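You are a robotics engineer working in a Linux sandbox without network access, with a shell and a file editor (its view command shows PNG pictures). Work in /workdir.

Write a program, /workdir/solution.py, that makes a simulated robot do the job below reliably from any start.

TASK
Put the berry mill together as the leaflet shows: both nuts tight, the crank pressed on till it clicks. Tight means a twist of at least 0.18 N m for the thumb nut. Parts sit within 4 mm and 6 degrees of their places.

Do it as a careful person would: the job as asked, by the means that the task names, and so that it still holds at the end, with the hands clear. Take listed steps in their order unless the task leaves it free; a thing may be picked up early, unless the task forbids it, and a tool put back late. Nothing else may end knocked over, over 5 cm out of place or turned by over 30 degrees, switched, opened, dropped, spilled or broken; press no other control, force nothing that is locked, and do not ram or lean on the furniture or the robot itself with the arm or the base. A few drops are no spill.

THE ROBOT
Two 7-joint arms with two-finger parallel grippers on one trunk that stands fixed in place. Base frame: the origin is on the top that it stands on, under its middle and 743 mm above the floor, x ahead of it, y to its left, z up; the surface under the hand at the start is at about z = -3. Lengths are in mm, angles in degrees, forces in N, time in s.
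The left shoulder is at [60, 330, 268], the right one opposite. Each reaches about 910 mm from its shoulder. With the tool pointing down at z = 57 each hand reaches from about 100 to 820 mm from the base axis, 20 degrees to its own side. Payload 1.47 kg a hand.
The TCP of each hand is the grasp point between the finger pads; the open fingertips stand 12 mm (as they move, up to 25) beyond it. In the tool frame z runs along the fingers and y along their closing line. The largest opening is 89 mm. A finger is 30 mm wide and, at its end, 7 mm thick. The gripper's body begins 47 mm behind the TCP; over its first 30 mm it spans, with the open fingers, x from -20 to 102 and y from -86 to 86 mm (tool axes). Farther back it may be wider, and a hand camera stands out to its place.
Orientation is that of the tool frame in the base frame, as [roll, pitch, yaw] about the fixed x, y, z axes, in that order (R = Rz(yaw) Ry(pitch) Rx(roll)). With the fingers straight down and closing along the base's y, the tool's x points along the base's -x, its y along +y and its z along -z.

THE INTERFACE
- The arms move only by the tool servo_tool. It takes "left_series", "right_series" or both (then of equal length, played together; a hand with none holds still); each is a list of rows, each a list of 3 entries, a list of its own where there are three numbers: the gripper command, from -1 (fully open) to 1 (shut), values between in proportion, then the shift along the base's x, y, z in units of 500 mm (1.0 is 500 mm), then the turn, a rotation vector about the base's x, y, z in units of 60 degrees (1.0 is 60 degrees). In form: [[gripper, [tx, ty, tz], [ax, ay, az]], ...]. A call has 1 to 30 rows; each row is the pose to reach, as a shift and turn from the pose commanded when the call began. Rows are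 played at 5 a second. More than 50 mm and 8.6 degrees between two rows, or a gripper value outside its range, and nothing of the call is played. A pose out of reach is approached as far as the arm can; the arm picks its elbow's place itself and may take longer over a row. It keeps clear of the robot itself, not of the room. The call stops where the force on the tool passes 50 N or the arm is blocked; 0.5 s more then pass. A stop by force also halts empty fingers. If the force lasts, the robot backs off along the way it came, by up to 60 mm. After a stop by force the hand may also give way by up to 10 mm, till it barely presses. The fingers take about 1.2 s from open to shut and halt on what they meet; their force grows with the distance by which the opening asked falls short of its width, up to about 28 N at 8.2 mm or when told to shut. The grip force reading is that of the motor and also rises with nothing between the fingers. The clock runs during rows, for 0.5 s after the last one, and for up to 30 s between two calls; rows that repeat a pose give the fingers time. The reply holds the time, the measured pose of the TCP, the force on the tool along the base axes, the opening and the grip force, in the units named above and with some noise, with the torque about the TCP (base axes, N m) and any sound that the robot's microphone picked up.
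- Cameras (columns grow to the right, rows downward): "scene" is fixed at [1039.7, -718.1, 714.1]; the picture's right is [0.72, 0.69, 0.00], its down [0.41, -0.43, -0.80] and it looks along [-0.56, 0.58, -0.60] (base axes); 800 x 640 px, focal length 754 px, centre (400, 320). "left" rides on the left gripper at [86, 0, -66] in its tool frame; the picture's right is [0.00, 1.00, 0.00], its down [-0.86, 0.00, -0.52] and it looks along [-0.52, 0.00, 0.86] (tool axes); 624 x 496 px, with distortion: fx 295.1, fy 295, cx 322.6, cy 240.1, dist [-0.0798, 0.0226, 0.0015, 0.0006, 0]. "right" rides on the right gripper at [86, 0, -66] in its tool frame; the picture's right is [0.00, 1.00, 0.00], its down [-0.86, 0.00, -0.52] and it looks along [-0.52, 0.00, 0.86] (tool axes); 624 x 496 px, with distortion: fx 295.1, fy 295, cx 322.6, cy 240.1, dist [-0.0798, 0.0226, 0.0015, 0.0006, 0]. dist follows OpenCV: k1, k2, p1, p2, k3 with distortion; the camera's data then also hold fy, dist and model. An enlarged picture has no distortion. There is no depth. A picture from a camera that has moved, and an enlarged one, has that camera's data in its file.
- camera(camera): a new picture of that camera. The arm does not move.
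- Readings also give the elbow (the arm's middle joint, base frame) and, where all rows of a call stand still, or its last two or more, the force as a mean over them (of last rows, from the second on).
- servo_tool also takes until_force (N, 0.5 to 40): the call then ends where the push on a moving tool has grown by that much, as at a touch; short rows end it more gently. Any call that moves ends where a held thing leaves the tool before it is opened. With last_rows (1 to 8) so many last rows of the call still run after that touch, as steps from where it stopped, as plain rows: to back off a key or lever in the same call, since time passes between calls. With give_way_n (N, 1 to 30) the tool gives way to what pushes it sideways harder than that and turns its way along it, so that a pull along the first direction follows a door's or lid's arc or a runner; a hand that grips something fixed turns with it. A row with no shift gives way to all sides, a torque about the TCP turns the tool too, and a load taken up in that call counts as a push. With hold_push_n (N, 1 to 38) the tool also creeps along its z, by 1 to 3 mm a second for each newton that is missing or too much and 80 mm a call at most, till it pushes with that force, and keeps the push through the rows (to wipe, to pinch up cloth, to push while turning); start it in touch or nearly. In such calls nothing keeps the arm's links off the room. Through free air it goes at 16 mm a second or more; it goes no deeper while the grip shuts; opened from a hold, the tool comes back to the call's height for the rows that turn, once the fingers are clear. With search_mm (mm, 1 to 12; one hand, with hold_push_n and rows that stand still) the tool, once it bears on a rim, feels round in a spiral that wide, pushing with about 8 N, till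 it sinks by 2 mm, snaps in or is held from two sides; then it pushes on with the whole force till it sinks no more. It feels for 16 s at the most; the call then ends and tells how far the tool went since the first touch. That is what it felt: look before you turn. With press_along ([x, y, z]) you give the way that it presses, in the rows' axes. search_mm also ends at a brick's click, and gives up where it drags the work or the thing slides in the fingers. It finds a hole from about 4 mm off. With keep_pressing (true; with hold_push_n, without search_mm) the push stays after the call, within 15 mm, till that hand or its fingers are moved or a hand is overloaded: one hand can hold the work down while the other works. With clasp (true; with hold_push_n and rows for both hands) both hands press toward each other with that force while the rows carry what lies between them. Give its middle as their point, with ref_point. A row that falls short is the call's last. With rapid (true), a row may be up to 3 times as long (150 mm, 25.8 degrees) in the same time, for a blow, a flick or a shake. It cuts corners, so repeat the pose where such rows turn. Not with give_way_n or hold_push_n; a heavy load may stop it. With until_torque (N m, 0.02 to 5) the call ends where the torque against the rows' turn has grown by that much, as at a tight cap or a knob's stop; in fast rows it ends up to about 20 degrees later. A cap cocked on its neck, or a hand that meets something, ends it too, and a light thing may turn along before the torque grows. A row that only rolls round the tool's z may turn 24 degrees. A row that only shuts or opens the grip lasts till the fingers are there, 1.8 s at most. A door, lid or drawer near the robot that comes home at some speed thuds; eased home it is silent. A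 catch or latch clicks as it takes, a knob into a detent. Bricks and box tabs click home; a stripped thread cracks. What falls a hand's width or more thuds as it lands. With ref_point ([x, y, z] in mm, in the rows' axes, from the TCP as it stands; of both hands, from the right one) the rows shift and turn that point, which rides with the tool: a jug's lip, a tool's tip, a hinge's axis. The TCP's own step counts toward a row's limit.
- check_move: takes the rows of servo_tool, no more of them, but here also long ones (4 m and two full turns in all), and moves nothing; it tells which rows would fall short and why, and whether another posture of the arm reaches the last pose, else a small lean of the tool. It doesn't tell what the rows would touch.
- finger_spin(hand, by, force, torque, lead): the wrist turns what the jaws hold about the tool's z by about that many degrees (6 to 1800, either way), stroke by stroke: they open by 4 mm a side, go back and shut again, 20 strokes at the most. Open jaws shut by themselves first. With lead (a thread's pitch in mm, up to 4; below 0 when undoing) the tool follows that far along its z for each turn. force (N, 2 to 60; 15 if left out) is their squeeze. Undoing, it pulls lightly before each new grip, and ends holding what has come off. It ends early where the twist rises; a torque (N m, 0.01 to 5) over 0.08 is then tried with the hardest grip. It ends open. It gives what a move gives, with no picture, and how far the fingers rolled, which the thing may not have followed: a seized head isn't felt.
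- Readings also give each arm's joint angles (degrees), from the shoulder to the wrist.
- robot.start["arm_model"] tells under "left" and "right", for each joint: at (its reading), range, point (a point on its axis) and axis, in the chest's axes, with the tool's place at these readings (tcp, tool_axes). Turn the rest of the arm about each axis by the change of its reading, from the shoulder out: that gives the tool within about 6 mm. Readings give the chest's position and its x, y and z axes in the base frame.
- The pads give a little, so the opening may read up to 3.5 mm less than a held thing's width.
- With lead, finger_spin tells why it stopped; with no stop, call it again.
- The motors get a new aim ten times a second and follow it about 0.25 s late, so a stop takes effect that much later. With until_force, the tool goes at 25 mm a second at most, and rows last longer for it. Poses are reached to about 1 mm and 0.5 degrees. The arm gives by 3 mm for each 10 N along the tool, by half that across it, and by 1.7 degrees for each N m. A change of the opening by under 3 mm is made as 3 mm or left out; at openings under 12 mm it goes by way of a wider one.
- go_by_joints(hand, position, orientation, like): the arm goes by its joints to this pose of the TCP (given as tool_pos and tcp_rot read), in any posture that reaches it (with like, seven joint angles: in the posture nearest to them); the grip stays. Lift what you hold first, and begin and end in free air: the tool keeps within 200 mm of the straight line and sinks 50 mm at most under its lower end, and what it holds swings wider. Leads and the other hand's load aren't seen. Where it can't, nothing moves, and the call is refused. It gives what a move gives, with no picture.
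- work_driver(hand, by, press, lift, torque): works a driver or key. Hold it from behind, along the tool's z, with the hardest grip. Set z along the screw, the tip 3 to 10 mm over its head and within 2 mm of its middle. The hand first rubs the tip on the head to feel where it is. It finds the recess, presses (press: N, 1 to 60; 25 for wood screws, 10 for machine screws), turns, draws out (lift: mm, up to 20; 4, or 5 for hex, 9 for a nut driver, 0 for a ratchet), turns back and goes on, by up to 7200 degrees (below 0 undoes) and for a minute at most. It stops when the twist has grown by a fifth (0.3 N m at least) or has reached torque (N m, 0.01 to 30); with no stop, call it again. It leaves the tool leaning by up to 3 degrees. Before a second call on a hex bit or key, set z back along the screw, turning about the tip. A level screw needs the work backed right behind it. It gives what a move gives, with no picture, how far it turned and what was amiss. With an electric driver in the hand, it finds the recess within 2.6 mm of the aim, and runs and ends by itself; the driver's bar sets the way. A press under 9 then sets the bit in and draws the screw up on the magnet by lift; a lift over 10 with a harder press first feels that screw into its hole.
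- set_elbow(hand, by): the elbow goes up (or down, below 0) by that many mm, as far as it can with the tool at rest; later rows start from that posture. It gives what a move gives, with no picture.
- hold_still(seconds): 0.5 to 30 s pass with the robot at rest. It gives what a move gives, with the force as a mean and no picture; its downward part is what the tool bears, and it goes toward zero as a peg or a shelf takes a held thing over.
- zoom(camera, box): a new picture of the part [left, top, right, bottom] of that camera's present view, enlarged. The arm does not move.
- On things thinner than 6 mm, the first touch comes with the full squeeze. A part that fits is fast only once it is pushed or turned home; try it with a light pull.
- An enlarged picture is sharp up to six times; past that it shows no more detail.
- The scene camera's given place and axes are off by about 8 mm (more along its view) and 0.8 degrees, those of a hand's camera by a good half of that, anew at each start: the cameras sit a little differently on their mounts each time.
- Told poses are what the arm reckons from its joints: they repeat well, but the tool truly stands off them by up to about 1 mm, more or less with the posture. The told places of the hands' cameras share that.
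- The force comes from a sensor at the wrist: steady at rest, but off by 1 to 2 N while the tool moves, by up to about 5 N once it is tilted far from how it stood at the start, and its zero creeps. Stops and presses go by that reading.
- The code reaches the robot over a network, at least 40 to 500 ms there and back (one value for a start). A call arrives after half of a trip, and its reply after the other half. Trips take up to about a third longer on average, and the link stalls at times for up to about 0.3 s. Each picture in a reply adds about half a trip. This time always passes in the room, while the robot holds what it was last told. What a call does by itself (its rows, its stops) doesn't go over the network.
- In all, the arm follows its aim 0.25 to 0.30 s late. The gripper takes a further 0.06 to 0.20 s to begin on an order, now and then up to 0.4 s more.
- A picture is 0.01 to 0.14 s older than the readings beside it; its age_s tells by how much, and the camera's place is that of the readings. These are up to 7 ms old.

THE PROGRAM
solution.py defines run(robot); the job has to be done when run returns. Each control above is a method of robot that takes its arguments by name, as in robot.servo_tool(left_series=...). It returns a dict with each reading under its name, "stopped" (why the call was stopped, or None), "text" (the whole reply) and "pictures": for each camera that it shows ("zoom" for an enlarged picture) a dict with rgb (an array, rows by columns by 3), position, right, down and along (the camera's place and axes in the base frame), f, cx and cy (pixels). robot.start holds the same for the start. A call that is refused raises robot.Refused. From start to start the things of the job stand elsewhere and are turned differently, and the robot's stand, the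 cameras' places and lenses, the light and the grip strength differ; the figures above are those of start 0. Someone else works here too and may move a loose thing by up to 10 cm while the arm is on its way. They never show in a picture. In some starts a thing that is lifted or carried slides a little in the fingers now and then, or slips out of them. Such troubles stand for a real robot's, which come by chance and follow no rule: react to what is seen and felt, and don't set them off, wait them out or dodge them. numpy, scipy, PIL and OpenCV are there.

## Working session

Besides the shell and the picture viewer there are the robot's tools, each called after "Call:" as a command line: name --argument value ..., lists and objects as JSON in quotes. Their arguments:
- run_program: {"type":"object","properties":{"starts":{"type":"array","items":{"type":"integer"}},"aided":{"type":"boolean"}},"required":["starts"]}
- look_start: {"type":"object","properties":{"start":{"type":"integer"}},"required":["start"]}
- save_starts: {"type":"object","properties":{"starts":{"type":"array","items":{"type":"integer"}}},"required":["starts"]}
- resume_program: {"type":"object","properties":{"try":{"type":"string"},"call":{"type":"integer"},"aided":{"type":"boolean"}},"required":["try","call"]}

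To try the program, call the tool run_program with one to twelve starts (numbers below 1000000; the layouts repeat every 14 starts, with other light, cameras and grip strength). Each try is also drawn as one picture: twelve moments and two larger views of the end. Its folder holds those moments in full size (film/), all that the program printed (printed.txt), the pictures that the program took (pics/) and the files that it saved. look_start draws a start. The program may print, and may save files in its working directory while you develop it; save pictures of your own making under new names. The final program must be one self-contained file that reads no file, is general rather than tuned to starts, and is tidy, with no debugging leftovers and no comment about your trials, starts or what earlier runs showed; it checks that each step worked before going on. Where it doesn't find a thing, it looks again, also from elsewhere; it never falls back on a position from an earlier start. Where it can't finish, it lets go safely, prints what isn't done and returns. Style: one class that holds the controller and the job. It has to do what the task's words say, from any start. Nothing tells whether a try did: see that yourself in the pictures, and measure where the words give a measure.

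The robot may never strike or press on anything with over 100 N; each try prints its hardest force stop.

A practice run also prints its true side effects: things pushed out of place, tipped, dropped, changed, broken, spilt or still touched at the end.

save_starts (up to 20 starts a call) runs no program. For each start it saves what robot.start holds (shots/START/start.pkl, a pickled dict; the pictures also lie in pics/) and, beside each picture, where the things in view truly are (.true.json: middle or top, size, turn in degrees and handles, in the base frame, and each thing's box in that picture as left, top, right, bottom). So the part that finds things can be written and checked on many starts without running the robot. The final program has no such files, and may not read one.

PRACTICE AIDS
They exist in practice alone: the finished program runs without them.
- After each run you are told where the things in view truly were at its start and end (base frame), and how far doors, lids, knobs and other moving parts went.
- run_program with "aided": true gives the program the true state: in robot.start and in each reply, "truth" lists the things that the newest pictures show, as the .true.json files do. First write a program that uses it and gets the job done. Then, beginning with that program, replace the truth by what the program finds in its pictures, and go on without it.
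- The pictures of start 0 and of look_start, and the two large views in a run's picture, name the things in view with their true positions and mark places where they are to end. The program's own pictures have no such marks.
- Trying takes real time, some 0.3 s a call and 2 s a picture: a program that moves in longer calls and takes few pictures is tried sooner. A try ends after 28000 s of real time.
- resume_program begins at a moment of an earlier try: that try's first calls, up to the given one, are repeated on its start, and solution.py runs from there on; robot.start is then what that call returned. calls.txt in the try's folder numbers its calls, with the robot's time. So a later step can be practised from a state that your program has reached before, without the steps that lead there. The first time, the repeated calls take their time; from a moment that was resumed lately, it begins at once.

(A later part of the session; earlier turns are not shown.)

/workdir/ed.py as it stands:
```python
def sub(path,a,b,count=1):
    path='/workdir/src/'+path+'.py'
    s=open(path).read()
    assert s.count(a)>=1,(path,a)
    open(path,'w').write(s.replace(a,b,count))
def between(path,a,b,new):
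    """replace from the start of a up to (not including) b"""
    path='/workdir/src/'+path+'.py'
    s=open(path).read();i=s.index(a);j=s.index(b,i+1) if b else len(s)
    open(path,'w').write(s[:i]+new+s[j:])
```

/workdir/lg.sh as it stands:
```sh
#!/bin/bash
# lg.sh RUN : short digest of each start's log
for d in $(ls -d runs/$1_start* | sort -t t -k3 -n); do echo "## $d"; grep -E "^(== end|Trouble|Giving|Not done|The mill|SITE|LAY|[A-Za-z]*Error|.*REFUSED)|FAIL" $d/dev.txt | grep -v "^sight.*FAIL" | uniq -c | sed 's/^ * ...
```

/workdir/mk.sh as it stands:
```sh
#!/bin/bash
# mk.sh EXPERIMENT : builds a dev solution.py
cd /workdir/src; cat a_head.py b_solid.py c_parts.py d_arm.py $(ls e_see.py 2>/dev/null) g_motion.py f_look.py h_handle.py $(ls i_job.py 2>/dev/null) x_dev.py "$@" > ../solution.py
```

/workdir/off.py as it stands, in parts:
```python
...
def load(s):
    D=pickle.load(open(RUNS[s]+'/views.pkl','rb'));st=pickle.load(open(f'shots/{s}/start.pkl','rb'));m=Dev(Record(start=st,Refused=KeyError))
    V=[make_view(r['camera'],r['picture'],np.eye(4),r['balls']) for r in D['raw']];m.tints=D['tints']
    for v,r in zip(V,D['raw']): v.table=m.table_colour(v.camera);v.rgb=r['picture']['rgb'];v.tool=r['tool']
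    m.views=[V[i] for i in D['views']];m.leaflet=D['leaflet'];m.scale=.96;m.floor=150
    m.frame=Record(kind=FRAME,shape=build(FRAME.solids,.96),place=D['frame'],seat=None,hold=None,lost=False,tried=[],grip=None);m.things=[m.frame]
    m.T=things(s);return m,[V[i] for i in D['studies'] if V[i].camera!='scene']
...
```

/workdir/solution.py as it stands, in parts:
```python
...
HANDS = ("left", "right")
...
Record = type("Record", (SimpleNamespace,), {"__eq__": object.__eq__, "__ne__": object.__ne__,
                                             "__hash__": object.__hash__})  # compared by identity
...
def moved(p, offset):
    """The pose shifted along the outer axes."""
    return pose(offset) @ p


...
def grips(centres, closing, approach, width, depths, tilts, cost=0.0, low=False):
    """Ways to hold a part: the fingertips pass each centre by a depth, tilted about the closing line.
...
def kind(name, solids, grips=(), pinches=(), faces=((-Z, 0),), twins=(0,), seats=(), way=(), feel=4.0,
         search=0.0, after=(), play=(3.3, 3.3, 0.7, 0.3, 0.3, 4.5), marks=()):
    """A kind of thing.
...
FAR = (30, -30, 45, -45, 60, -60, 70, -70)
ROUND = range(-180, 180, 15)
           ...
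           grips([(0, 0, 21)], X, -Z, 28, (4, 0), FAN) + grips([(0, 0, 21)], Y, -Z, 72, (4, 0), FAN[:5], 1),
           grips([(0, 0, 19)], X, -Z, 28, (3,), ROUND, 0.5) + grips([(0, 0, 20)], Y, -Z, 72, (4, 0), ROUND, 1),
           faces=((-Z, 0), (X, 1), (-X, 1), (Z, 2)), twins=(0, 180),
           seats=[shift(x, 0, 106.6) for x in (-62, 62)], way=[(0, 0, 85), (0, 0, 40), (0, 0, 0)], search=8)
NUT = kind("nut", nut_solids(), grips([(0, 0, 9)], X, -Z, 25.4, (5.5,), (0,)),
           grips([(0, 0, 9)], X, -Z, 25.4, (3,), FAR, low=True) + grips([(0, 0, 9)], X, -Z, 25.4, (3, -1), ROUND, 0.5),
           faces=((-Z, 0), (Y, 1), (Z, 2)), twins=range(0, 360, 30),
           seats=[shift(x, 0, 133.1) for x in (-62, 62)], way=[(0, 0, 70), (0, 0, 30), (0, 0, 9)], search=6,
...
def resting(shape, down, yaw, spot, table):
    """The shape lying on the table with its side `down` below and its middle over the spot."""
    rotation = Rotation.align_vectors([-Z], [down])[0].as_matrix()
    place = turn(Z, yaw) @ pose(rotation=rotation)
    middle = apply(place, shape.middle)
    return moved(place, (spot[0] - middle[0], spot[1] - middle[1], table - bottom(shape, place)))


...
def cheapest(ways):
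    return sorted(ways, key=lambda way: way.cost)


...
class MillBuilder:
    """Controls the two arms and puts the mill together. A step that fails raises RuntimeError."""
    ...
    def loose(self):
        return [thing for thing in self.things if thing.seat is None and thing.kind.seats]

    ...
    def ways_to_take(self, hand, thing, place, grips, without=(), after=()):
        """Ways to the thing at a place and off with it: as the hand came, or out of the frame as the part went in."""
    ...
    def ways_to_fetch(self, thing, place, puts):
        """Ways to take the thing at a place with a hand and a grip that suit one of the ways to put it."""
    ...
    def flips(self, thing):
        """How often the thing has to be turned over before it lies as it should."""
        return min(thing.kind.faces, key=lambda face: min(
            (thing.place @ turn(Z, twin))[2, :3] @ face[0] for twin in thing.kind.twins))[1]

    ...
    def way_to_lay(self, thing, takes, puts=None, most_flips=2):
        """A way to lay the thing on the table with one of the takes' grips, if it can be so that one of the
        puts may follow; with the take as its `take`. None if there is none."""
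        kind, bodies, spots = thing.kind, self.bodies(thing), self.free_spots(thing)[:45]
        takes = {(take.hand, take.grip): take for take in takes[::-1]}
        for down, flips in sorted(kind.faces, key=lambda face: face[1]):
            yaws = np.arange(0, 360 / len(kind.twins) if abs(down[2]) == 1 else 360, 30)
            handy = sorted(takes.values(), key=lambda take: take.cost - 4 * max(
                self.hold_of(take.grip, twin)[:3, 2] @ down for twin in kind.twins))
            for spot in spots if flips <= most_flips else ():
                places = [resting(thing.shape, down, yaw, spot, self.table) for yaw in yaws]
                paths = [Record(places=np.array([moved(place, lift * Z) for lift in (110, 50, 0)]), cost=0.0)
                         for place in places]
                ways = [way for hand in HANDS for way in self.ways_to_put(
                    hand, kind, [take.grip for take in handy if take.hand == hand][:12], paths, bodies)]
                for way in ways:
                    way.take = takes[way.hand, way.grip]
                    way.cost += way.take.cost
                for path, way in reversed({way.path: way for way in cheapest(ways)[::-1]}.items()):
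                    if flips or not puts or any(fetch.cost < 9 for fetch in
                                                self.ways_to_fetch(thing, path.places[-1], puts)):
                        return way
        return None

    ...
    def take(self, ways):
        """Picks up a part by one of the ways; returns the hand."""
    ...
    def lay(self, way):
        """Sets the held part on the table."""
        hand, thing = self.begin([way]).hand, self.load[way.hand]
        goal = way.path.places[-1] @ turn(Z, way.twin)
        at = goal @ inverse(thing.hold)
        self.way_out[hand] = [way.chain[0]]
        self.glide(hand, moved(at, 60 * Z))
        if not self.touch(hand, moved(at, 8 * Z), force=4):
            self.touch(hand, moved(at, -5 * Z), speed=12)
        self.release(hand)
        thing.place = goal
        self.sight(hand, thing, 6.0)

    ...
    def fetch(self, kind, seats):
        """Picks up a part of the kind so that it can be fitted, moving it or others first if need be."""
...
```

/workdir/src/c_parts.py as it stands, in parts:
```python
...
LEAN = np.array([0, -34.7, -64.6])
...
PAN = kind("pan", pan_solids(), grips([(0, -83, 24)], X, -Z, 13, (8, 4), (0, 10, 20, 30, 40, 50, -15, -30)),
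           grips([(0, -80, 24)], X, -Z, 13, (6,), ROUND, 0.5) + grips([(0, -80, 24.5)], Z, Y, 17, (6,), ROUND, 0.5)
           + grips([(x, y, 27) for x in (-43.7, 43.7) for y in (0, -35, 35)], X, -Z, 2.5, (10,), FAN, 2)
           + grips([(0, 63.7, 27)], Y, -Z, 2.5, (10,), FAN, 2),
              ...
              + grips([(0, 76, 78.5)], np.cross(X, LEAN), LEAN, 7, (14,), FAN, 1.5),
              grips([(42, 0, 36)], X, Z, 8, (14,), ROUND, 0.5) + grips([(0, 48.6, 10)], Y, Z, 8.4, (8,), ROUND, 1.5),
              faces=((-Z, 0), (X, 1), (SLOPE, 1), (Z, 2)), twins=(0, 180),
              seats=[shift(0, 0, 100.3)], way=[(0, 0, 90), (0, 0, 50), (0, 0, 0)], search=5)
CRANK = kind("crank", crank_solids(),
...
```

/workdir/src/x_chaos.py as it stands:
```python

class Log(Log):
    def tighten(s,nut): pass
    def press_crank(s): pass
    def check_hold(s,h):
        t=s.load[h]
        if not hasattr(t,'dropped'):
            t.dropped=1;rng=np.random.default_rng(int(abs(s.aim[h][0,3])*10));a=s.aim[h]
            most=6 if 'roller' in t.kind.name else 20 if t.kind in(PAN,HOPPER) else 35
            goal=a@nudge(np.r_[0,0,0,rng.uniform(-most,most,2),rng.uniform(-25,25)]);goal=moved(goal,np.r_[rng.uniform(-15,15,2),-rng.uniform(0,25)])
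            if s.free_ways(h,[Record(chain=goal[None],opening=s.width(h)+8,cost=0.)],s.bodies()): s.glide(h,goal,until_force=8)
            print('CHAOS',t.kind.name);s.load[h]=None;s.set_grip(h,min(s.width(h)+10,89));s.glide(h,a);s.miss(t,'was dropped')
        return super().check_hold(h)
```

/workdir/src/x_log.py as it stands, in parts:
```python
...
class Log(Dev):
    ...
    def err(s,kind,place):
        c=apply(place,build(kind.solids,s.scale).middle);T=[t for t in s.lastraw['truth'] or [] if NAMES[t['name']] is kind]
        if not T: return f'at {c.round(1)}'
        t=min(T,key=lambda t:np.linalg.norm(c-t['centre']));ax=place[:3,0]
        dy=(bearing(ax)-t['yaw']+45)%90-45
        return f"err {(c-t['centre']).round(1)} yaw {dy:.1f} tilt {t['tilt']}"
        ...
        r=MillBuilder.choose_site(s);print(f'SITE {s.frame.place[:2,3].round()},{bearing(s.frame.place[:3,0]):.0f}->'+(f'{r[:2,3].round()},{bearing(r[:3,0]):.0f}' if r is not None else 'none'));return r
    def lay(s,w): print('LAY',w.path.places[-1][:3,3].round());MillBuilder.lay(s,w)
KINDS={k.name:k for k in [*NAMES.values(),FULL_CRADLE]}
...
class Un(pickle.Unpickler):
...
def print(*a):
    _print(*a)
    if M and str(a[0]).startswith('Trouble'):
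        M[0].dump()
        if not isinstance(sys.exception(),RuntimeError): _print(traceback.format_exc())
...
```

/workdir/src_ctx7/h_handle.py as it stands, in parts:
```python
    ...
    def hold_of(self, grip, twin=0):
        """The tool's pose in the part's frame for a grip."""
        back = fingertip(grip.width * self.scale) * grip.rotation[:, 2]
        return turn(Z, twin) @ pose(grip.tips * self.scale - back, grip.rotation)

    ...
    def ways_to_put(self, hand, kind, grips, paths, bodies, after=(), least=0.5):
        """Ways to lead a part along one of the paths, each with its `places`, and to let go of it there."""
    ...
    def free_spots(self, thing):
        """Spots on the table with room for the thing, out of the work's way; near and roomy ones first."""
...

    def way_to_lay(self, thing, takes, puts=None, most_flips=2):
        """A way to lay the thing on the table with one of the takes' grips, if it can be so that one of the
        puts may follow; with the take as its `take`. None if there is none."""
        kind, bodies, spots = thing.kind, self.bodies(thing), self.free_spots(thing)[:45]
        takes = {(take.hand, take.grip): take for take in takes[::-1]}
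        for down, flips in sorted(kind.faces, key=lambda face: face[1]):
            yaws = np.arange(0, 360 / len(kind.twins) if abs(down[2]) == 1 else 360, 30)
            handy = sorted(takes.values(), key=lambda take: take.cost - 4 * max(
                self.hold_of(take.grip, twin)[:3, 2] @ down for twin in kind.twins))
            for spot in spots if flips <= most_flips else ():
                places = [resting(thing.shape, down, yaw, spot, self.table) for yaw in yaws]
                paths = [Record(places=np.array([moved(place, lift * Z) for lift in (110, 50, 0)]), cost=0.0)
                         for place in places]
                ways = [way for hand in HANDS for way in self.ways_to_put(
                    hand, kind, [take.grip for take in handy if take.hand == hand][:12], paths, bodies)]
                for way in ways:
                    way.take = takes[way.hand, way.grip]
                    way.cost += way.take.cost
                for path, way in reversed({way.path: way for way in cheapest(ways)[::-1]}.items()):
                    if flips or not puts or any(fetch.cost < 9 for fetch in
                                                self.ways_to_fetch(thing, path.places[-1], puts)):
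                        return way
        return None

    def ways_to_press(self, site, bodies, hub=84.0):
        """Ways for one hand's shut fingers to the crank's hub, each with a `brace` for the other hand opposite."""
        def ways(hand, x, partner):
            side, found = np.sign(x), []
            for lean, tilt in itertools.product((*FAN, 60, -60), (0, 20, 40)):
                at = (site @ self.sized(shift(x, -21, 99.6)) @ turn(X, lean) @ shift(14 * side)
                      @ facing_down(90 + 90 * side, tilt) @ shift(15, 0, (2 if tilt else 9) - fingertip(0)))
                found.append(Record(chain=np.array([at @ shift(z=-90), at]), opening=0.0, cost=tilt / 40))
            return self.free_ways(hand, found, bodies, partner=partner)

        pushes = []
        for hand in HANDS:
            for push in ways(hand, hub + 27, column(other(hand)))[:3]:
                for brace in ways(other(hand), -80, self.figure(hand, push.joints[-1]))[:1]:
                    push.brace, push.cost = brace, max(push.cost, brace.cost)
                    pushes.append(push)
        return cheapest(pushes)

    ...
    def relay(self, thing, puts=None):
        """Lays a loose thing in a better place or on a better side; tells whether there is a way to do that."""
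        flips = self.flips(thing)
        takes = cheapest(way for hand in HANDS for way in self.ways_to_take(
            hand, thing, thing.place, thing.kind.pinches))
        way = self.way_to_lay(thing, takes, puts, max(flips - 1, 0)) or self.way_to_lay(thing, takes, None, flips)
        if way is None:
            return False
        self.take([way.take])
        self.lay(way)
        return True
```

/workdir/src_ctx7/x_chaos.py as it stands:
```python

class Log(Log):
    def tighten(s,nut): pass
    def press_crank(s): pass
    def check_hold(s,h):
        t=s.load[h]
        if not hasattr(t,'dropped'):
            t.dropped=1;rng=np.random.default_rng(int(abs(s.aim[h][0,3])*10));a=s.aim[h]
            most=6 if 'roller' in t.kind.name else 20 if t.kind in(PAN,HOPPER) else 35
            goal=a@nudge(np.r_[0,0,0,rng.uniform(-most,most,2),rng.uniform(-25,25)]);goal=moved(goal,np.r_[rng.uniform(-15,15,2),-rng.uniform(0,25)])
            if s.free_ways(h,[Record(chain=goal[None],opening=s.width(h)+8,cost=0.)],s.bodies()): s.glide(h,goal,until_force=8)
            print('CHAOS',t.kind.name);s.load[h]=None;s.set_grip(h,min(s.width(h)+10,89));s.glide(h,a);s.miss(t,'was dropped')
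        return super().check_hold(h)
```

```bash
cd /workdir && export OMP_NUM_THREADS=1 OPENBLAS_NUM_THREADS=1 && cat > st.py <<'E'
exec(open('solution.py').read())
import types
def state(path):
    st,pics=Un(open(path,'rb')).load()
    m=MillBuilder.__new__(MillBuilder);m.__dict__.update(st);m.robot=types.SimpleNamespace(start={'pictures':pics});m.views=[]
    return m
E
cat > t48.py <<'E'
exec(open('st.py').read())
import sys
rng=np.random.default_rng(0)
for path in sys.argv[2:]:
  m=state(path);print(path,round(m.scale,3))
  for name in sys.argv[1].split(','):
    t=next(t for t in m.loose() if t.kind.name==name);home=t.place
    for down,fl in t.kind.faces:
        if not fl: continue
        out=[]
        for yaw in (10,75):
            t.place=resting(t.shape,down,yaw,home[:3,3],m.table);t0=time.time()
            takes=cheapest(w for h in HANDS for w in m.ways_to_take(h,t,t.place,t.kind.pinches))
            w=m.way_to_lay(t,takes,None,fl-1)
            if w:
                t.place=w.path.places[-1]
                out.append(f'->{m.flips(t)} c{w.cost:.1f} tilt {np.degrees(np.arccos(-w.take.chain[3][2,2])):.0f}/{np.degrees(np.arccos(-w.chain[2][2,2])):.0f} w{w.grip.width:.0f} {time.time()-t0:.0f}s')
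            else: out.append(f'NONE of {len(takes)} {time.time()-t0:.0f}s')
        print(' ',name,np.round(down,1),fl,out,flush=True)
    t.place=home
E
python3 - <<'E'
from ed import *
sub('c_parts','''           grips([(0, 0, 9)], X, -Z, 25.4, (3,), FAR, low=True) + grips([(0, 0, 9)], X, -Z, 25.4, (3, -1), ROUND, 0.5),
''','''           [grip for side in (Z, -Z) for grip in grips([(0, 0, 9)], X, side, 25.4, (1,), FAR, low=True)]
           + grips([(0, 0, 9)], X, -Z, 25.4, (3,), ROUND, 0.5),
''')
sub('c_parts','''grips([(0, 0, 20)], Y, -Z, 72, (4, 0), ROUND, 1),
''','''grips([(0, 0, 20)], Y, -Z, 72, (4, 0), ROUND, 1)
           + grips([(0, 0, 20)], Y, Z, 72, (1,), FAR, 1, True),
''')
sub('h_handle','''                paths = [Record(places=np.array([moved(place, lift * Z) for lift in (110, 50, 0)]), cost=0.0)
                         for place in places]''','''                paths = [Record(goal=place, places=np.array([moved(place, lift * Z) for lift in (110, 50, 3)]),
                                cost=0.0) for place in places]''')
sub('h_handle','''                    if flips or not puts or any(fetch.cost < 9 for fetch in
                                                self.ways_to_fetch(thing, path.places[-1], puts)):''','''                    if flips or not puts or any(fetch.cost < 9 for fetch in self.ways_to_fetch(thing, path.goal, puts)):''')
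sub('h_handle','goal = way.path.places[-1] @','goal = way.path.goal @')
E
./mk.sh x_log.py; ls runs/028_start10/st | tr '\n' ' '; (timeout 550 python3 t48.py nut,cap,pan,hopper runs/028_start9/st/143.pkl > o1.txt 2>&1 & timeout 550 python3 t48.py nut,cap,pan,hopper runs/028_start10/st/$(ls runs/028_start10/st | sort -n | sed -n 2p) > o2.txt 2>&1; wait); cat o1.txt o2.txt
```

```text
112.pkl 138.pkl 18.pkl 189.pkl 213.pkl 237.pkl 307.pkl 375.pkl 400.pkl 427.pkl 78.pkl runs/028_start9/st/143.pkl 0.946
Traceback (most recent call last):
  File "/workdir/t48.py", line 19, in <module>
    print(' ',name,np.round(down,1),fl,out,flush=True)
    ~~~~~^^^^^^^^^^^^^^^^^^^^^^^^^^^^^^^^^^^^^^^^^^^^^
TypeError: print() got an unexpected keyword argument 'flush'
runs/028_start10/st/78.pkl 0.923
Traceback (most recent call last):
  File "/workdir/t48.py", line 19, in <module>
    print(' ',name,np.round(down,1),fl,out,flush=True)
    ~~~~~^^^^^^^^^^^^^^^^^^^^^^^^^^^^^^^^^^^^^^^^^^^^^
TypeError: print() got an unexpected keyword argument 'flush'
```

```bash
cd /workdir && export OMP_NUM_THREADS=1 OPENBLAS_NUM_THREADS=1 && echo "print=builtins.print" >> st.py; (timeout 550 python3 t48.py nut,cap,pan,hopper runs/028_start9/st/143.pkl > o1.txt 2>&1 & timeout 550 python3 t48.py nut,cap,pan,hopper runs/028_start10/st/78.pkl > o2.txt 2>&1; wait); cat o1.txt o2.txt
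```

```text
runs/028_start9/st/143.pkl 0.946
  nut [0. 1. 0.] 1 ['->0 c3.3 tilt 30/60 w25 2s', '->0 c3.7 tilt 30/60 w25 1s']
  nut [0. 0. 1.] 2 ['->1 c2.9 tilt 60/30 w25 3s', '->1 c2.9 tilt 60/30 w25 3s']
  cap [1. 0. 0.] 1 ['->0 c3.5 tilt 45/45 w72 2s', '->0 c3.5 tilt 30/60 w72 2s']
  cap [-1. -0. -0.] 1 ['->0 c3.9 tilt 30/60 w72 2s', '->0 c3.6 tilt 30/60 w72 2s']
  cap [0. 0. 1.] 2 ['->1 c3.9 tilt 30/60 w72 2s', '->1 c3.7 tilt 60/30 w72 2s']
  pan [0. 1. 0.] 1 ['->0 c2.6 tilt 40/50 w13 1s', '->0 c2.9 tilt 60/30 w13 1s']
  pan [0. 0. 1.] 2 ['NONE of 0 0s', 'NONE of 0 0s']
  pan [1. 0. 0.] 2 ['NONE of 0 0s', '->0 c4.9 tilt 75/15 w2 0s']
  pan [-1. -0. -0.] 2 ['->0 c6.7 tilt 75/15 w2 0s', 'NONE of 0 0s']
  hopper [1. 0. 0.] 1 ['NONE of 35 0s', 'NONE of 48 1s']
  hopper [ 0.   0.9 -0.3] 1 ['NONE of 0 0s', '->0 c8.0 tilt 55/15 w8 0s']
  hopper [0. 0. 1.] 2 ['->1 c3.6 tilt 60/30 w8 1s', '->1 c3.9 tilt 60/30 w8 1s']
runs/028_start10/st/78.pkl 0.923
  nut [0. 1. 0.] 1 ['->0 c4.7 tilt 30/60 w25 1s', '->0 c5.1 tilt 30/60 w25 1s']
  nut [0. 0. 1.] 2 ['->1 c2.9 tilt 60/30 w25 2s', '->1 c2.9 tilt 60/30 w25 2s']
  cap [1. 0. 0.] 1 ['->0 c4.3 tilt 30/60 w72 1s', '->0 c3.6 tilt 60/30 w72 1s']
  cap [-1. -0. -0.] 1 ['NONE of 188 2s', 'NONE of 74 1s']
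  cap [0. 0. 1.] 2 ['->1 c4.7 tilt 30/60 w72 1s', '->1 c3.7 tilt 60/30 w72 1s']
  pan [0. 1. 0.] 1 ['->0 c2.9 tilt 50/40 w13 1s', 'NONE of 71 1s']
  pan [0. 0. 1.] 2 ['NONE of 0 0s', 'NONE of 0 0s']
  pan [1. 0. 0.] 2 ['->0 c7.4 tilt 75/15 w2 0s', '->1 c3.9 tilt 45/45 w17 1s']
  pan [-1. -0. -0.] 2 ['->1 c3.3 tilt 60/30 w17 1s', '->0 c5.3 tilt 75/15 w2 0s']
  hopper [1. 0. 0.] 1 ['NONE of 84 1s', 'NONE of 81 1s']
  hopper [ 0.   0.9 -0.3] 1 ['->0 c1.6 tilt 40/30 w8 1s', '->0 c1.6 tilt 25/45 w8 1s']
  hopper [0. 0. 1.] 2 ['->1 c4.2 tilt 60/30 w8 2s', '->1 c3.5 tilt 60/30 w8 2s']
```

```bash
cd /workdir && export OMP_NUM_THREADS=1 OPENBLAS_NUM_THREADS=1 && python3 - <<'E'
from ed import *
between('h_handle','''    def way_to_lay(self''','''    def ways_to_press(self''','''    def ways_to_pinch(self, thing, place):
        return cheapest(way for hand in HANDS for way in self.ways_to_take(hand, thing, place, thing.kind.pinches))

    def ways_to_lay(self, thing, takes, down):
        """Yields ways to lay the thing on its side `down` with one of the takes' grips, each with its `take`."""
        kind, bodies = thing.kind, self.bodies(thing)
        takes = {(take.hand, take.grip): take for take in takes[::-1]}
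        handy = sorted(takes.values(), key=lambda take: take.cost - 4 * max(
            self.hold_of(take.grip, twin)[:3, 2] @ down for twin in kind.twins))
        for spot in self.free_spots(thing)[:45]:
            goals = [resting(thing.shape, down, yaw, spot, self.table)
                     for yaw in np.arange(0, 360 / len(kind.twins) if abs(down[2]) == 1 else 360, 30)]
            paths = [Record(goal=goal, places=np.array([moved(goal, lift * Z) for lift in (110, 50, 3)]), cost=0.0)
                     for goal in goals]
            ways = [way for hand in HANDS for way in self.ways_to_put(
                hand, kind, [take.grip for take in handy if take.hand == hand][:12], paths, bodies)]
            for way in ways:
                way.take = takes[way.hand, way.grip]
                way.cost += way.take.cost
            yield from cheapest({way.path: way for way in cheapest(ways)[::-1]}.values())

    def way_to_lay(self, thing, takes, puts=None, most_flips=2):
        """A way to lay the thing on the table with one of the takes' grips, or None.
        With puts, it has to lie so that it can be turned over further, or picked up for one of them."""
        def leads_on(place, flips):
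            if flips:
                return self.way_to_lay(thing, self.ways_to_pinch(thing, place), None, flips - 1)
            return any(fetch.cost < 9 for fetch in self.ways_to_fetch(thing, place, puts))

        for down, flips in sorted(thing.kind.faces, key=lambda face: face[1]):
            ways = self.ways_to_lay(thing, takes, down) if flips <= most_flips else ()
            for way in itertools.islice(ways, 20 if flips else None):
                if not puts or leads_on(way.path.goal, flips):
                    return way
        return None

''')
sub('h_handle','''        flips = self.flips(thing)
        takes = cheapest(way for hand in HANDS for way in self.ways_to_take(
            hand, thing, thing.place, thing.kind.pinches))
        way = self.way_to_lay(thing, takes, puts, max(flips - 1, 0)) or self.way_to_lay(thing, takes, None, flips)
        if way is None:
            return False
        self.take([way.take])
        self.lay(way)
        return True
''','''        flips, takes = self.flips(thing), self.ways_to_pinch(thing, thing.place)
        for most_flips in range(max(flips - 1, 0), flips + 1):
            way = puts and self.way_to_lay(thing, takes, puts, most_flips) or self.way_to_lay(thing, takes, None, most_flips)
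            if way:
                self.take([way.take])
                self.lay(way)
                return True
        return False
''')
sub('c_parts','''           grips([(0, -80, 24)], X, -Z, 13, (6,), ROUND, 0.5) + grips([(0, -80, 24.5)], Z, Y, 17, (6,), ROUND, 0.5)
''','''           grips([(0, -83, 24)], X, -Z, 13, (6,), ROUND, 0.5) + grips([(0, -80, 24.5)], Z, Y, 17, (6,), ROUND, 0.5)
           + grips([(0, -80, 24)], X, Z, 13, (4,), FAR, 0.5, True)
''')
sub('c_parts','''grips([(0, 48.6, 10)], Y, Z, 8.4, (8,), ROUND, 1.5),
''','''grips([(0, 48.6, 10)], Y, Z, 8.4, (8,), ROUND, 1.5)
              + grips([(0, 79, 84)], np.cross(X, LEAN), LEAN, 7, (8,), FAR, 1.5),
''')
s=open('t48.py').read()
s=s.replace("            if w:\n","            if not w: w=m.way_to_lay(t,takes,[1],fl)\n            if w:\n")
open('t48.py','w').write(s)
E
./mk.sh x_log.py; (timeout 550 python3 t48.py cap,pan,hopper runs/028_start9/st/143.pkl > o1.txt 2>&1 & timeout 550 python3 t48.py cap,pan,hopper runs/028_start10/st/78.pkl > o2.txt 2>&1; wait); cat o1.txt o2.txt
```

```text
runs/028_start9/st/143.pkl 0.946
  cap [1. 0. 0.] 1 ['->0 c3.3 tilt 30/60 w72 2s', '->0 c3.5 tilt 30/60 w72 2s']
  cap [-1. -0. -0.] 1 ['->0 c3.9 tilt 30/60 w72 2s', '->0 c3.5 tilt 30/60 w72 2s']
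  cap [0. 0. 1.] 2 ['->1 c3.9 tilt 30/60 w72 2s', '->1 c3.7 tilt 60/30 w72 2s']
  pan [0. 1. 0.] 1 ['->0 c2.5 tilt 40/50 w13 1s', '->0 c2.8 tilt 50/40 w13 1s']
  pan [0. 0. 1.] 2 ['->1 c3.5 tilt 15/75 w13 0s', '->1 c4.3 tilt 0/90 w13 0s']
  pan [1. 0. 0.] 2 ['NONE of 0 0s', '->0 c4.9 tilt 75/15 w2 0s']
  pan [-1. -0. -0.] 2 ['->0 c6.7 tilt 75/15 w2 0s', 'NONE of 0 1s']
  hopper [1. 0. 0.] 1 ['->0 c5.2 tilt 60/40 w7 0s', '->0 c5.5 tilt 60/40 w7 1s']
  hopper [ 0.   0.9 -0.3] 1 ['NONE of 0 1s', '->0 c7.5 tilt 55/15 w8 0s']
  hopper [0. 0. 1.] 2 ['->1 c3.6 tilt 60/30 w8 1s', '->1 c3.6 tilt 60/30 w8 1s']
runs/028_start10/st/78.pkl 0.923
  cap [1. 0. 0.] 1 ['->0 c4.3 tilt 30/60 w72 1s', '->0 c3.6 tilt 60/30 w72 1s']
  cap [-1. -0. -0.] 1 ['->1 c1.2 tilt 15/15 w72 12s', '->1 c2.0 tilt 20/20 w72 13s']
  cap [0. 0. 1.] 2 ['->1 c4.7 tilt 30/60 w72 1s', '->1 c3.7 tilt 60/30 w72 1s']
  pan [0. 1. 0.] 1 ['->0 c2.8 tilt 40/50 w13 2s', '->1 c0.8 tilt 0/0 w13 7s']
  pan [0. 0. 1.] 2 ['->1 c3.6 tilt 15/75 w13 0s', '->1 c3.8 tilt 15/75 w13 0s']
  pan [1. 0. 0.] 2 ['->0 c7.4 tilt 75/15 w2 0s', '->1 c3.2 tilt 45/45 w17 1s']
  pan [-1. -0. -0.] 2 ['->1 c3.2 tilt 60/30 w17 1s', '->0 c5.3 tilt 75/15 w2 0s']
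  hopper [1. 0. 0.] 1 ['->1 c2.4 tilt 15/15 w8 2s', '->0 c6.2 tilt 60/40 w7 1s']
  hopper [ 0.   0.9 -0.3] 1 ['->0 c1.3 tilt 25/45 w8 1s', '->0 c1.5 tilt 25/45 w8 2s']
  hopper [0. 0. 1.] 2 ['->1 c3.7 tilt 15/90 w8 2s', '->1 c3.5 tilt 45/45 w8 2s']
```

```bash
cd /workdir && export OMP_NUM_THREADS=1 OPENBLAS_NUM_THREADS=1 && python3 - <<'E'
from ed import *
sub('c_parts','grips([(0, -80, 24.5)], Z, Y','grips([(0, -83, 24.5)], Z, Y')
sub('x_log',"print('LAY',w.path.places[-1][:3,3].round())","print('LAY',s.load[w.hand].kind.name,w.path.goal[:3,3].round(),w.path.goal[2,:3].round(1))")
E
./mk.sh x_log.py; timeout 300 python3 dry.py 3 2>&1 | tail -3 | cut -c1-200; ./mk.sh x_log.py x_chaos.py
```

```text
== 3 (0) SITE [427.  68.],50->[427.  18.],30 (21) fram:l0.0 (22) pan:r1.9 (25) shor:l0.7 (26) long:l0.6 (26) cap:l0.4 (28) cap:l1.1 (29) nut:l0.3 (30) nut:l0.2 (31) nut:l0.3 (31) nut:l0.2 (32) hopp:r1
   calls 198 robot time 384 cpu 36
```

Call:
run_program --starts '[0,1,2,3,4,5]' --aided true

```text
start 0: the program ran to its end; ended at 1021 s after 554 calls; force stops 0; side effects: none; picture: runs/029_start0/film.png
truly, at the start (base frame, mm): mill frame middle [406.0, 66.0, 64.0], turned -68.0 degrees; juice pan middle [608.0, -76.0, 14.0], turned 23.0 degrees; long-shafted roller middle [179.0, -105.0, 22.0], turned -105.0 degrees; short-shafted roller middle [183.0, -36.0, 22.0], turned -105.0 degrees; bearing cap middle [406.0, -130.0, 10.0], turned 32.0 degrees; bearing cap middle [146.0, 101.0, 10.0], turned -63.0 degrees; wooden hopper middle [829.0, -193.0, 39.0], turned -172.0 degrees; thumb nut middle [47.0, 246.0, 5.0], turned -119.0 degrees; thumb nut middle [201.0, 201.0, 5.0], turned 113.0 degrees; crank middle [664.0, 87.0,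 8.0], turned -1.0 degrees; leaflet middle [368.0, 331.0, 130.0], turned -4.0 degrees
truly, at the end (base frame, mm): mill frame middle [406.0, 66.0, 64.0], turned -68.0 degrees; juice pan middle [390.0, 59.0, 28.0], turned -67.0 degrees; long-shafted roller middle [393.0, 45.0, 91.0], turned -158.0 degrees; short-shafted roller middle [424.0, 74.0, 91.0], turned -158.0 degrees; bearing cap middle [428.0, 11.0, 110.0], turned 112.0 degrees; bearing cap middle [384.0, 119.0, 110.0], turned 112.0 degrees; wooden hopper middle [829.0, -193.0, 39.0], turned -172.0 degrees; thumb nut middle [384.0, 120.0, 136.0], turned -47.0 degrees; thumb nut middle [137.0, 186.0, 9.0], turned 148.0 degrees; crank middle [664.0, 87.0, 8.0], turned -1.0 degrees

start 1: the program ran to its end; ended at 513 s after 223 calls; force stops 0; side effects: none; picture: runs/029_start1/film.png
truly, at the start (base frame, mm): mill frame middle [244.0, 314.0, 67.0], turned -94.0 degrees; juice pan middle [155.0, 69.0, 16.0], turned -151.0 degrees; long-shafted roller middle [355.0, 517.0, 25.0], turned -163.0 degrees; short-shafted roller middle [417.0, 551.0, 25.0], turned -163.0 degrees; bearing cap middle [401.0, 161.0, 13.0], turned 166.0 degrees; bearing cap middle [106.0, 477.0, 13.0], turned 139.0 degrees; wooden hopper middle [286.0, -164.0, 42.0], turned 142.0 degrees; thumb nut middle [515.0, 546.0, 7.0], turned -178.0 degrees; thumb nut middle [399.0, 259.0, 7.0], turned 128.0 degrees; crank middle [546.0, 14.0, 10.0], turned -108.0 degrees; roller cradle middle [382.0, 540.0, 9.0], turned -73.0 degrees; leaflet middle [636.0, 297.0, 125.0], turned -89.0 degrees
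truly, at the end (base frame, mm): mill frame middle [328.0, 333.0, 67.0], turned -142.0 degrees; juice pan middle [222.0, 44.0, 16.0], turned 60.0 degrees; long-shafted roller middle [355.0, 517.0, 25.0], turned -163.0 degrees; short-shafted roller middle [417.0, 551.0, 25.0], turned -163.0 degrees; bearing cap middle [401.0, 161.0, 13.0], turned 166.0 degrees; bearing cap middle [106.0, 477.0, 13.0], turned 139.0 degrees; wooden hopper middle [286.0, -165.0, 42.0], turned 141.0 degrees; thumb nut middle [515.0, 546.0, 7.0], turned -178.0 degrees; thumb nut middle [402.0, 2.0, 11.0], turned 59.0 degrees; crank middle [546.0, 14.0, 10.0], turned -108.0 degrees; roller cradle middle [382.0, 540.0, 9.0], turned -73.0 degrees
CRASH

start 2: the program ran to its end; ended at 452 s after 238 calls; force stops 0; side effects: bc drive on the floor; picture: runs/029_start2/film.png
truly, at the start (base frame, mm): mill frame middle [482.0, -92.0, 63.0], turned 94.0 degrees; juice pan middle [342.0, 125.0, 10.0], turned -15.0 degrees; long-shafted roller middle [755.0, 60.0, 19.0], turned 53.0 degrees; short-shafted roller middle [723.0, -6.0, 19.0], turned 53.0 degrees; bearing cap middle [668.0, -223.0, 6.0], turned 8.0 degrees; bearing cap middle [749.0, -132.0, 6.0], turned 136.0 degrees; wooden hopper middle [136.0, 7.0, 37.0], turned 175.0 degrees; thumb nut middle [649.0, -309.0, 1.0], turned 115.0 degrees; thumb nut middle [676.0, -134.0, 1.0], turned 77.0 degrees; crank middle [270.0, -92.0, 4.0], turned 169.0 degrees; leaflet middle [535.0, -443.0, 118.0], turned 175.0 degrees
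truly, at the end (base frame, mm): mill frame middle [482.0, -92.0, 63.0], turned 94.0 degrees; juice pan middle [500.0, -91.0, 25.0], turned 94.0 degrees; long-shafted roller middle [1092.0, 300.0, -728.0], turned 5.0 degrees; short-shafted roller middle [461.0, -93.0, 92.0], turned -176.0 degrees; bearing cap middle [668.0, -223.0, 6.0], turned 8.0 degrees; bearing cap middle [749.0, -132.0, 6.0], turned 136.0 degrees; wooden hopper middle [136.0, 7.0, 37.0], turned 175.0 degrees; thumb nut middle [649.0, -309.0, 1.0], turned 115.0 degrees; thumb nut middle [671.0, -151.0, 1.0], turned 88.0 degrees; crank middle [270.0, -92.0, 4.0], turned 169.0 degrees
CRASH

start 3: the program ran to its end; ended at 1716 s after 992 calls; force stops 0; side effects: none; picture: runs/029_start3/film.png
truly, at the start (base frame, mm): mill frame middle [427.0, 68.0, 59.0], turned 50.0 degrees; juice pan middle [138.0, 161.0, 9.0], turned 24.0 degrees; long-shafted roller middle [545.0, 431.0, 18.0], turned 154.0 degrees; short-shafted roller middle [612.0, 414.0, 18.0], turned 154.0 degrees; bearing cap middle [553.0, 212.0, 5.0], turned 30.0 degrees; bearing cap middle [313.0, 350.0, 5.0], turned -37.0 degrees; wooden hopper middle [95.0, -130.0, 35.0], turned -169.0 degrees; thumb nut middle [571.0, 563.0, 0.0], turned -45.0 degrees; thumb nut middle [689.0, 211.0, 0.0], turned -51.0 degrees; crank middle [229.0, -34.0, 3.0], turned -125.0 degrees; roller cradle middle [580.0, 430.0, 2.0], turned -116.0 degrees
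truly, at the end (base frame, mm): mill frame middle [380.0, 115.0, 59.0], turned 48.0 degrees; juice pan middle [393.0, 104.0, 23.0], turned 48.0 degrees; long-shafted roller middle [403.0, 111.0, 87.0], turned -42.0 degrees; short-shafted roller middle [364.0, 127.0, 87.0], turned -42.0 degrees; bearing cap middle [341.0, 72.0, 106.0], turned 48.0 degrees; bearing cap middle [419.0, 159.0, 106.0], turned 48.0 degrees; wooden hopper middle [380.0, 115.0, 129.0], turned -132.0 degrees; thumb nut middle [341.0, 71.0, 131.0], turned 34.0 degrees; thumb nut middle [419.0, 159.0, 131.0], turned 131.0 degrees; crank middle [477.0, 194.0, 53.0], turned -131.0 degrees

start 4: the program ran to its end; ended at 1107 s after 661 calls; force stops 0; side effects: none; picture: runs/029_start4/film.png
truly, at the start (base frame, mm): mill frame middle [390.0, -177.0, 69.0], turned 30.0 degrees; juice pan middle [418.0, -416.0, 16.0], turned -27.0 degrees; long-shafted roller middle [140.0, -88.0, 25.0], turned -114.0 degrees; short-shafted roller middle [155.0, -17.0, 25.0], turned -114.0 degrees; bearing cap middle [317.0, 168.0, 13.0], turned -113.0 degrees; bearing cap middle [271.0, -2.0, 13.0], turned 38.0 degrees; wooden hopper middle [565.0, -656.0, 43.0], turned -133.0 degrees; thumb nut middle [292.0, 54.0, 7.0], turned -59.0 degrees; thumb nut middle [218.0, 144.0, 7.0], turned -16.0 degrees; crank middle [511.0, -287.0, 10.0], turned -54.0 degrees; leaflet middle [648.0, -6.0, 129.0], turned -45.0 degrees; roller cradle middle [140.0, -51.0, 9.0], turned -24.0 degrees
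truly, at the end (base frame, mm): mill frame middle [390.0, -177.0, 69.0], turned 31.0 degrees; juice pan middle [398.0, -192.0, 31.0], turned 31.0 degrees; long-shafted roller middle [412.0, -187.0, 97.0], turned 120.0 degrees; short-shafted roller middle [380.0, -159.0, 97.0], turned -59.0 degrees; bearing cap middle [337.0, -208.0, 117.0], turned 31.0 degrees; bearing cap middle [443.0, -145.0, 117.0], turned 30.0 degrees; wooden hopper middle [575.0, -797.0, 62.0], turned -159.0 degrees; thumb nut middle [443.0, -146.0, 144.0], turned -27.0 degrees; thumb nut middle [338.0, -208.0, 144.0], turned -29.0 degrees; crank middle [511.0, -287.0, 10.0], turned -54.0 degrees

start 5: the program ran to its end; ended at 918 s after 478 calls; force stops 0; side effects: none; picture: runs/029_start5/film.png
truly, at the start (base frame, mm): mill frame middle [481.0, 83.0, 67.0], turned -165.0 degrees; juice pan middle [638.0, -198.0, 14.0], turned 61.0 degrees; long-shafted roller middle [237.0, -124.0, 23.0], turned -78.0 degrees; short-shafted roller middle [207.0, -57.0, 23.0], turned -78.0 degrees; bearing cap middle [474.0, -147.0, 10.0], turned -91.0 degrees; bearing cap middle [211.0, 90.0, 10.0], turned 61.0 degrees; wooden hopper middle [900.0, 121.0, 41.0], turned -137.0 degrees; thumb nut middle [424.0, 221.0, 5.0], turned -57.0 degrees; thumb nut middle [280.0, 162.0, 5.0], turned 53.0 degrees; crank middle [695.0, 223.0, 8.0], turned 5.0 degrees; leaflet middle [411.0, 362.0, 134.0], turned 2.0 degrees; roller cradle middle [215.0, -94.0, 7.0], turned 12.0 degrees
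truly, at the end (base frame, mm): mill frame middle [572.0, 47.0, 67.0], turned -157.0 degrees; juice pan middle [564.0, 63.0, 29.0], turned -157.0 degrees; long-shafted roller middle [550.0, 60.0, 96.0], turned 113.0 degrees; short-shafted roller middle [581.0, 27.0, 96.0], turned -67.0 degrees; bearing cap middle [563.0, -190.0, 10.0], turned -96.0 degrees; bearing cap middle [128.0, 244.0, 11.0], turned -172.0 degrees; wooden hopper middle [900.0, 121.0, 41.0], turned -137.0 degrees; thumb nut middle [424.0, 221.0, 5.0], turned -57.0 degrees; thumb nut middle [280.0, 162.0, 5.0], turned 53.0 degrees; crank middle [695.0, 223.0, 8.0], turned 5.0 degrees
```

```bash
cd /workdir && ./lg.sh 029 100 | grep -v "was dropped"
```

```text
## runs/029_start0
LAY cap [ 73. 135.   9.] [-1.  0.  0.]
LAY cap [ 85. 135.  -4.] [0. 0. 1.]
LAY cap [ 366. -186.    9.] [-1.  0.  0.]
LAY cap [ 355. -180.   -4.] [0. 0. 1.]
LAY nut [220.  90.  -3.] [0. 0. 1.]
10 Trouble: the hands cannot get at the nut or its seat.
Giving up: a step keeps failing.
Not done: fitting the nut, fitting the hopper, fitting the crank, pressing the crank on.
== end | call 554 t 1020.6 real 1296 sim 1060 cpu 214 MB 345
## runs/029_start1
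SITE [244. 313.],-94->[344. 313.],-154
SITE [244. 313.],-94->[344. 313.],-154
LAY nut [406.  -4.  11.] [ 0. -1.  0.]
2 LAY pan [209.  51.  -0.] [0. 0. 1.]
Not done: fitting the pan, fitting the short roller, fitting the long roller, fitting the cap, fitti
KeyError: 'front wall'
== end | call 223 t 512.6 real 622 sim 483 cpu 106 MB 508
## runs/029_start2
Trouble: the left arm finds no free way.
Not done: fitting the long roller, fitting the cap, fitting the cap, fitting the nut, fitting the nu
KeyError: 'front wall'
== end | call 238 t 451.9 real 604 sim 455 cpu 117 MB 312
## runs/029_start3
SITE [427.  69.],50->[377. 119.],50
Trouble: the cap has slipped out of the fingers.
LAY cap [406. 371.   5.] [-1.  0.  0.]
Trouble: the cap has slipped out of the fingers.
LAY cap [ 406. -146.    5.] [-1.  0.  0.]
LAY cap [ 400. -135.   -8.] [0. 0. 1.]
Trouble: the cap has slipped out of the fingers.
LAY cap [ 439. -146.    5.] [-1.  0.  0.]
LAY cap [ 445. -135.   -8.] [0. 0. 1.]
Trouble: the cap has slipped out of the fingers.
LAY cap [ 361. -146.    5.] [-1.  0.  0.]
LAY cap [ 355. -135.   -8.] [0. 0. 1.]
Trouble: the cap has been moved.
615 REFUSED go_by_joints it found no way there; nothing moved [ 33. 171. 378.] [113. -56. -24. 133. 
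LAY cap [ 496. -214.    5.] [-1.  0.  0.]
LAY cap [ 490. -225.   -8.] [0. 0. 1.]
Trouble: the nut has slipped out of the fingers.
LAY nut [535. 270.  -8.] [0. 0. 1.]
LAY nut [580. 225.  -8.] [0. 0. 1.]
LAY hopper [ 437. -159.   35.] [-1.  0.  0.]
LAY hopper [ 400. -180.   -8.] [0. 0. 1.]
The mill is put together.
== end | call 992 t 1715.6 real 2090 sim 1800 cpu 240 MB 362
## runs/029_start4
Trouble: the nut has been moved.
LAY cap [310. 167.  12.] [-1.  0.  0.]
LAY cap [310. 180.  -2.] [0. 0. 1.]
Trouble: the cap is not where it was.
LAY cap [259. 169.  12.] [-1.  0.  0.]
LAY cap [265. 180.  -2.] [0. 0. 1.]
LAY nut [314.  96.  11.] [ 0. -1.  0.]
LAY nut [355.  90.  -2.] [0. 0. 1.]
LAY nut [361.  -4.  11.] [ 0. -1.  0.]
LAY nut [355.   0.  -2.] [0. 0. 1.]
9 Trouble: the hands cannot get at the hopper or its seat.
Giving up: a step keeps failing.
Not done: fitting the hopper, fitting the crank, pressing the crank on.
== end | call 661 t 1107.2 real 1434 sim 1234 cpu 172 MB 496
## runs/029_start5
SITE [481.  83.],-165->[581.  33.],-165
Trouble: the pan is not where it was.
LAY pan [ 670. -193.   -3.] [0. 0. 1.]
8 Trouble: the cap is not between the fingers as it should be.
Giving up: a step keeps failing.
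Not done: fitting the cap, fitting the cap, fitting the nut, fitting the nut, fitting the hopper, fi
== end | call 478 t 918.0 real 1077 sim 890 cpu 161 MB 391
```

```bash
cd /workdir && export OMP_NUM_THREADS=1 OPENBLAS_NUM_THREADS=1 && sed -i "s/NAMES\[t\['name'\]\] is/NAMES.get(t['name']) is/" src/x_log.py ck.py && ./mk.sh x_log.py && cat > sh.sh <<'E'
#!/bin/bash
# sh.sh RUN_startS PATTERN NTH BEFORE AFTER : short log excerpt
f=runs/$1/dev.txt; n=$(grep -n "$2" $f | sed -n "${3}p" | cut -d: -f1)
sed -n "$((n-$4)),$((n+$5))p" $f | sed -E "s/ q \[[^]]*\]//; s/sup \[[^]]*\] //; s/\{'until_f': ([0-9.]+)\}/uf\1/; s/stopped in row [0-9]+ \([a-z ]+\): //; s/, /,/g" | cut -c1-${6:-130}
E
chmod +x sh.sh; ./sh.sh 029_start5 "not between" 1 14 4; echo; ./sh.sh 029_start3 "has slipped" 1 9 3;  for i in 2 3 4; do echo; ./sh.sh 029_start3 "has slipped" $i 3 0; done
```

```text
 . 337 go_by   l [393.9,271.5,578.1] F [-0.1,0.0,0.0] w 38.4  
 . 338 servo   r [141.2,-551.8,266.5] F [0.4,-0.5,0.6] w 82.8  
 . 339 go_by   r [478.5,-286.1,276.8] F [-0.2,-0.3,0.6] w 82.8  
 . 340 go_by   r [441.0,19.3,223.4] F [0.3,-0.3,1.0] w 82.8  
 . 341 go_by   r [177.8,250.9,135.4] F [0.3,-0.6,1.1] w 82.8  
begin right cost 5.0 open 83 z [-0.34 -0.05 -0.94]
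neigh #88 [0.99]
sight #89 cap ok moved 0.5 0.1 agr [0.98 0.98] err [ 0.1  0.4 -0.5] yaw 11.5 tilt 90
 . 344 servo   r [159.4,248.6,82.8] F [0.3,-0.9,1.0] w 82.8  
sight #90 cap ok moved 0.4 0.1 agr [0.98 0.98] err [ 0.   0.8 -0.6] yaw 20.9 tilt 90
 . 346 servo uf8  r [159.7,248.6,83.2] F [0.5,-0.8,1.1] w 82.8  
sight #91 cap ok moved 0.1 0.1 agr [0.98 0.98] err [-0.1  0.7 -0.6] yaw 23.2 tilt 90
 . 348 servo   r [159.7,248.6,83.1] F [0.4,-0.8,1.0] w 0.0  
 . 349 servo   r [159.7,248.6,83.0] F [0.4,-0.7,1.1] w 83.6  
Trouble: the cap is not between the fingers as it should be.
 . 350 servo   r [201.4,254.5,195.5] F [0.5,-0.8,1.1] w 83.6  
close #92 cap [(0.81,1),(0.81,1),(0.45,0),(0.29,2)] err [ 0.  -0.  -0.4] yaw 21.2 tilt 90
 . 356 go_by   r [179.8,140.7,155.7] F [-0.2,-0.6,0.8] w 83.6  
examine #93 cap 0.86 err [ 0.1 -0.  -0.4] yaw 12.8 tilt 90 up [ 1. -0.  0.] bottom 0.0

neigh #96 [0.87,0.99]
sight #97 cap ok moved 0.8 0.3 agr [0.99 1.  ] err [ 0.2  0.4 -0.8] yaw -41.1 tilt 90
 . 356 servo   l [432.1,479.5,69.6] F [1.1,0.1,1.4] w 88.8  
sight #98 cap ok moved 1.3 0.4 agr [0.98 1.  ] err [-0.5 -0.6 -0.8] yaw -27.1 tilt 90
 . 358 servo uf8  l [417.4,451.8,18.2] F [0.6,-0.2,1.2] w 88.8  
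sight #99 cap ok moved 0.3 0.1 agr [0.98 1.  ] err [-0.7 -0.5 -0.6] yaw -14.5 tilt 90
 . 360 servo   l [417.5,452.1,18.2] F [0.3,0.4,1.2] w 68.5  
 . 361 servo uf9  l [417.0,452.2,38.6] F [0.7,0.0,-1.1] w 68.5  
 . 362 servo  STOP l [444.4,503.8,118.6] F [0.9,-0.3,0.8] w 0.0  ['the held thing left the tool']
Trouble: the cap has slipped out of the fingers.
 . 363 servo   l [445.3,505.9,121.3] F [0.5,-0.4,0.8] w 0.0  
close #100 cap [(0.83,2),(0.55,1),(0.55,1),(0.22,0)] err [ 0.3  0.1 -0.7] yaw -0.3 tilt 180
 . 369 go_by   l [510.4,496.9,172.0] F [0.2,0.2,0.3] w 0.0  

LAY cap [406. 371.   5.] [-1.  0.  0.]
 . 383 go_by   l [491.7,369.6,228.9] F [1.1,-0.1,-0.8] w 68.0  
 . 384 go_by  STOP l [482.2,375.3,208.1] F [1.5,-0.3,0.5] w 35.2 DEV87 ['heard: thud','stopped (left hand): the held thing left th
Trouble: the cap has slipped out of the fingers.

LAY cap [ 400. -135.   -8.] [0. 0. 1.]
 . 430 go_by   r [380.9,-170.6,262.7] F [0.6,0.1,-2.1] w 68.5  
 . 431 go_by  STOP r [402.4,-128.2,132.6] F [0.6,0.1,-1.5] w 34.5 DEV6 ['heard: thud','stopped (right hand): the held thing left t
Trouble: the cap has slipped out of the fingers.

LAY cap [ 445. -135.   -8.] [0. 0. 1.]
 . 494 go_by   l [434.5,-64.0,202.1] F [-0.2,-0.2,-1.6] w 68.0  
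 . 495 go_by  STOP l [440.3,-124.9,129.6] F [-1.6,0.1,-2.3] w 37.5  ['heard: thud','stopped (left hand): the held thing left the t
Trouble: the cap has slipped out of the fingers.
```

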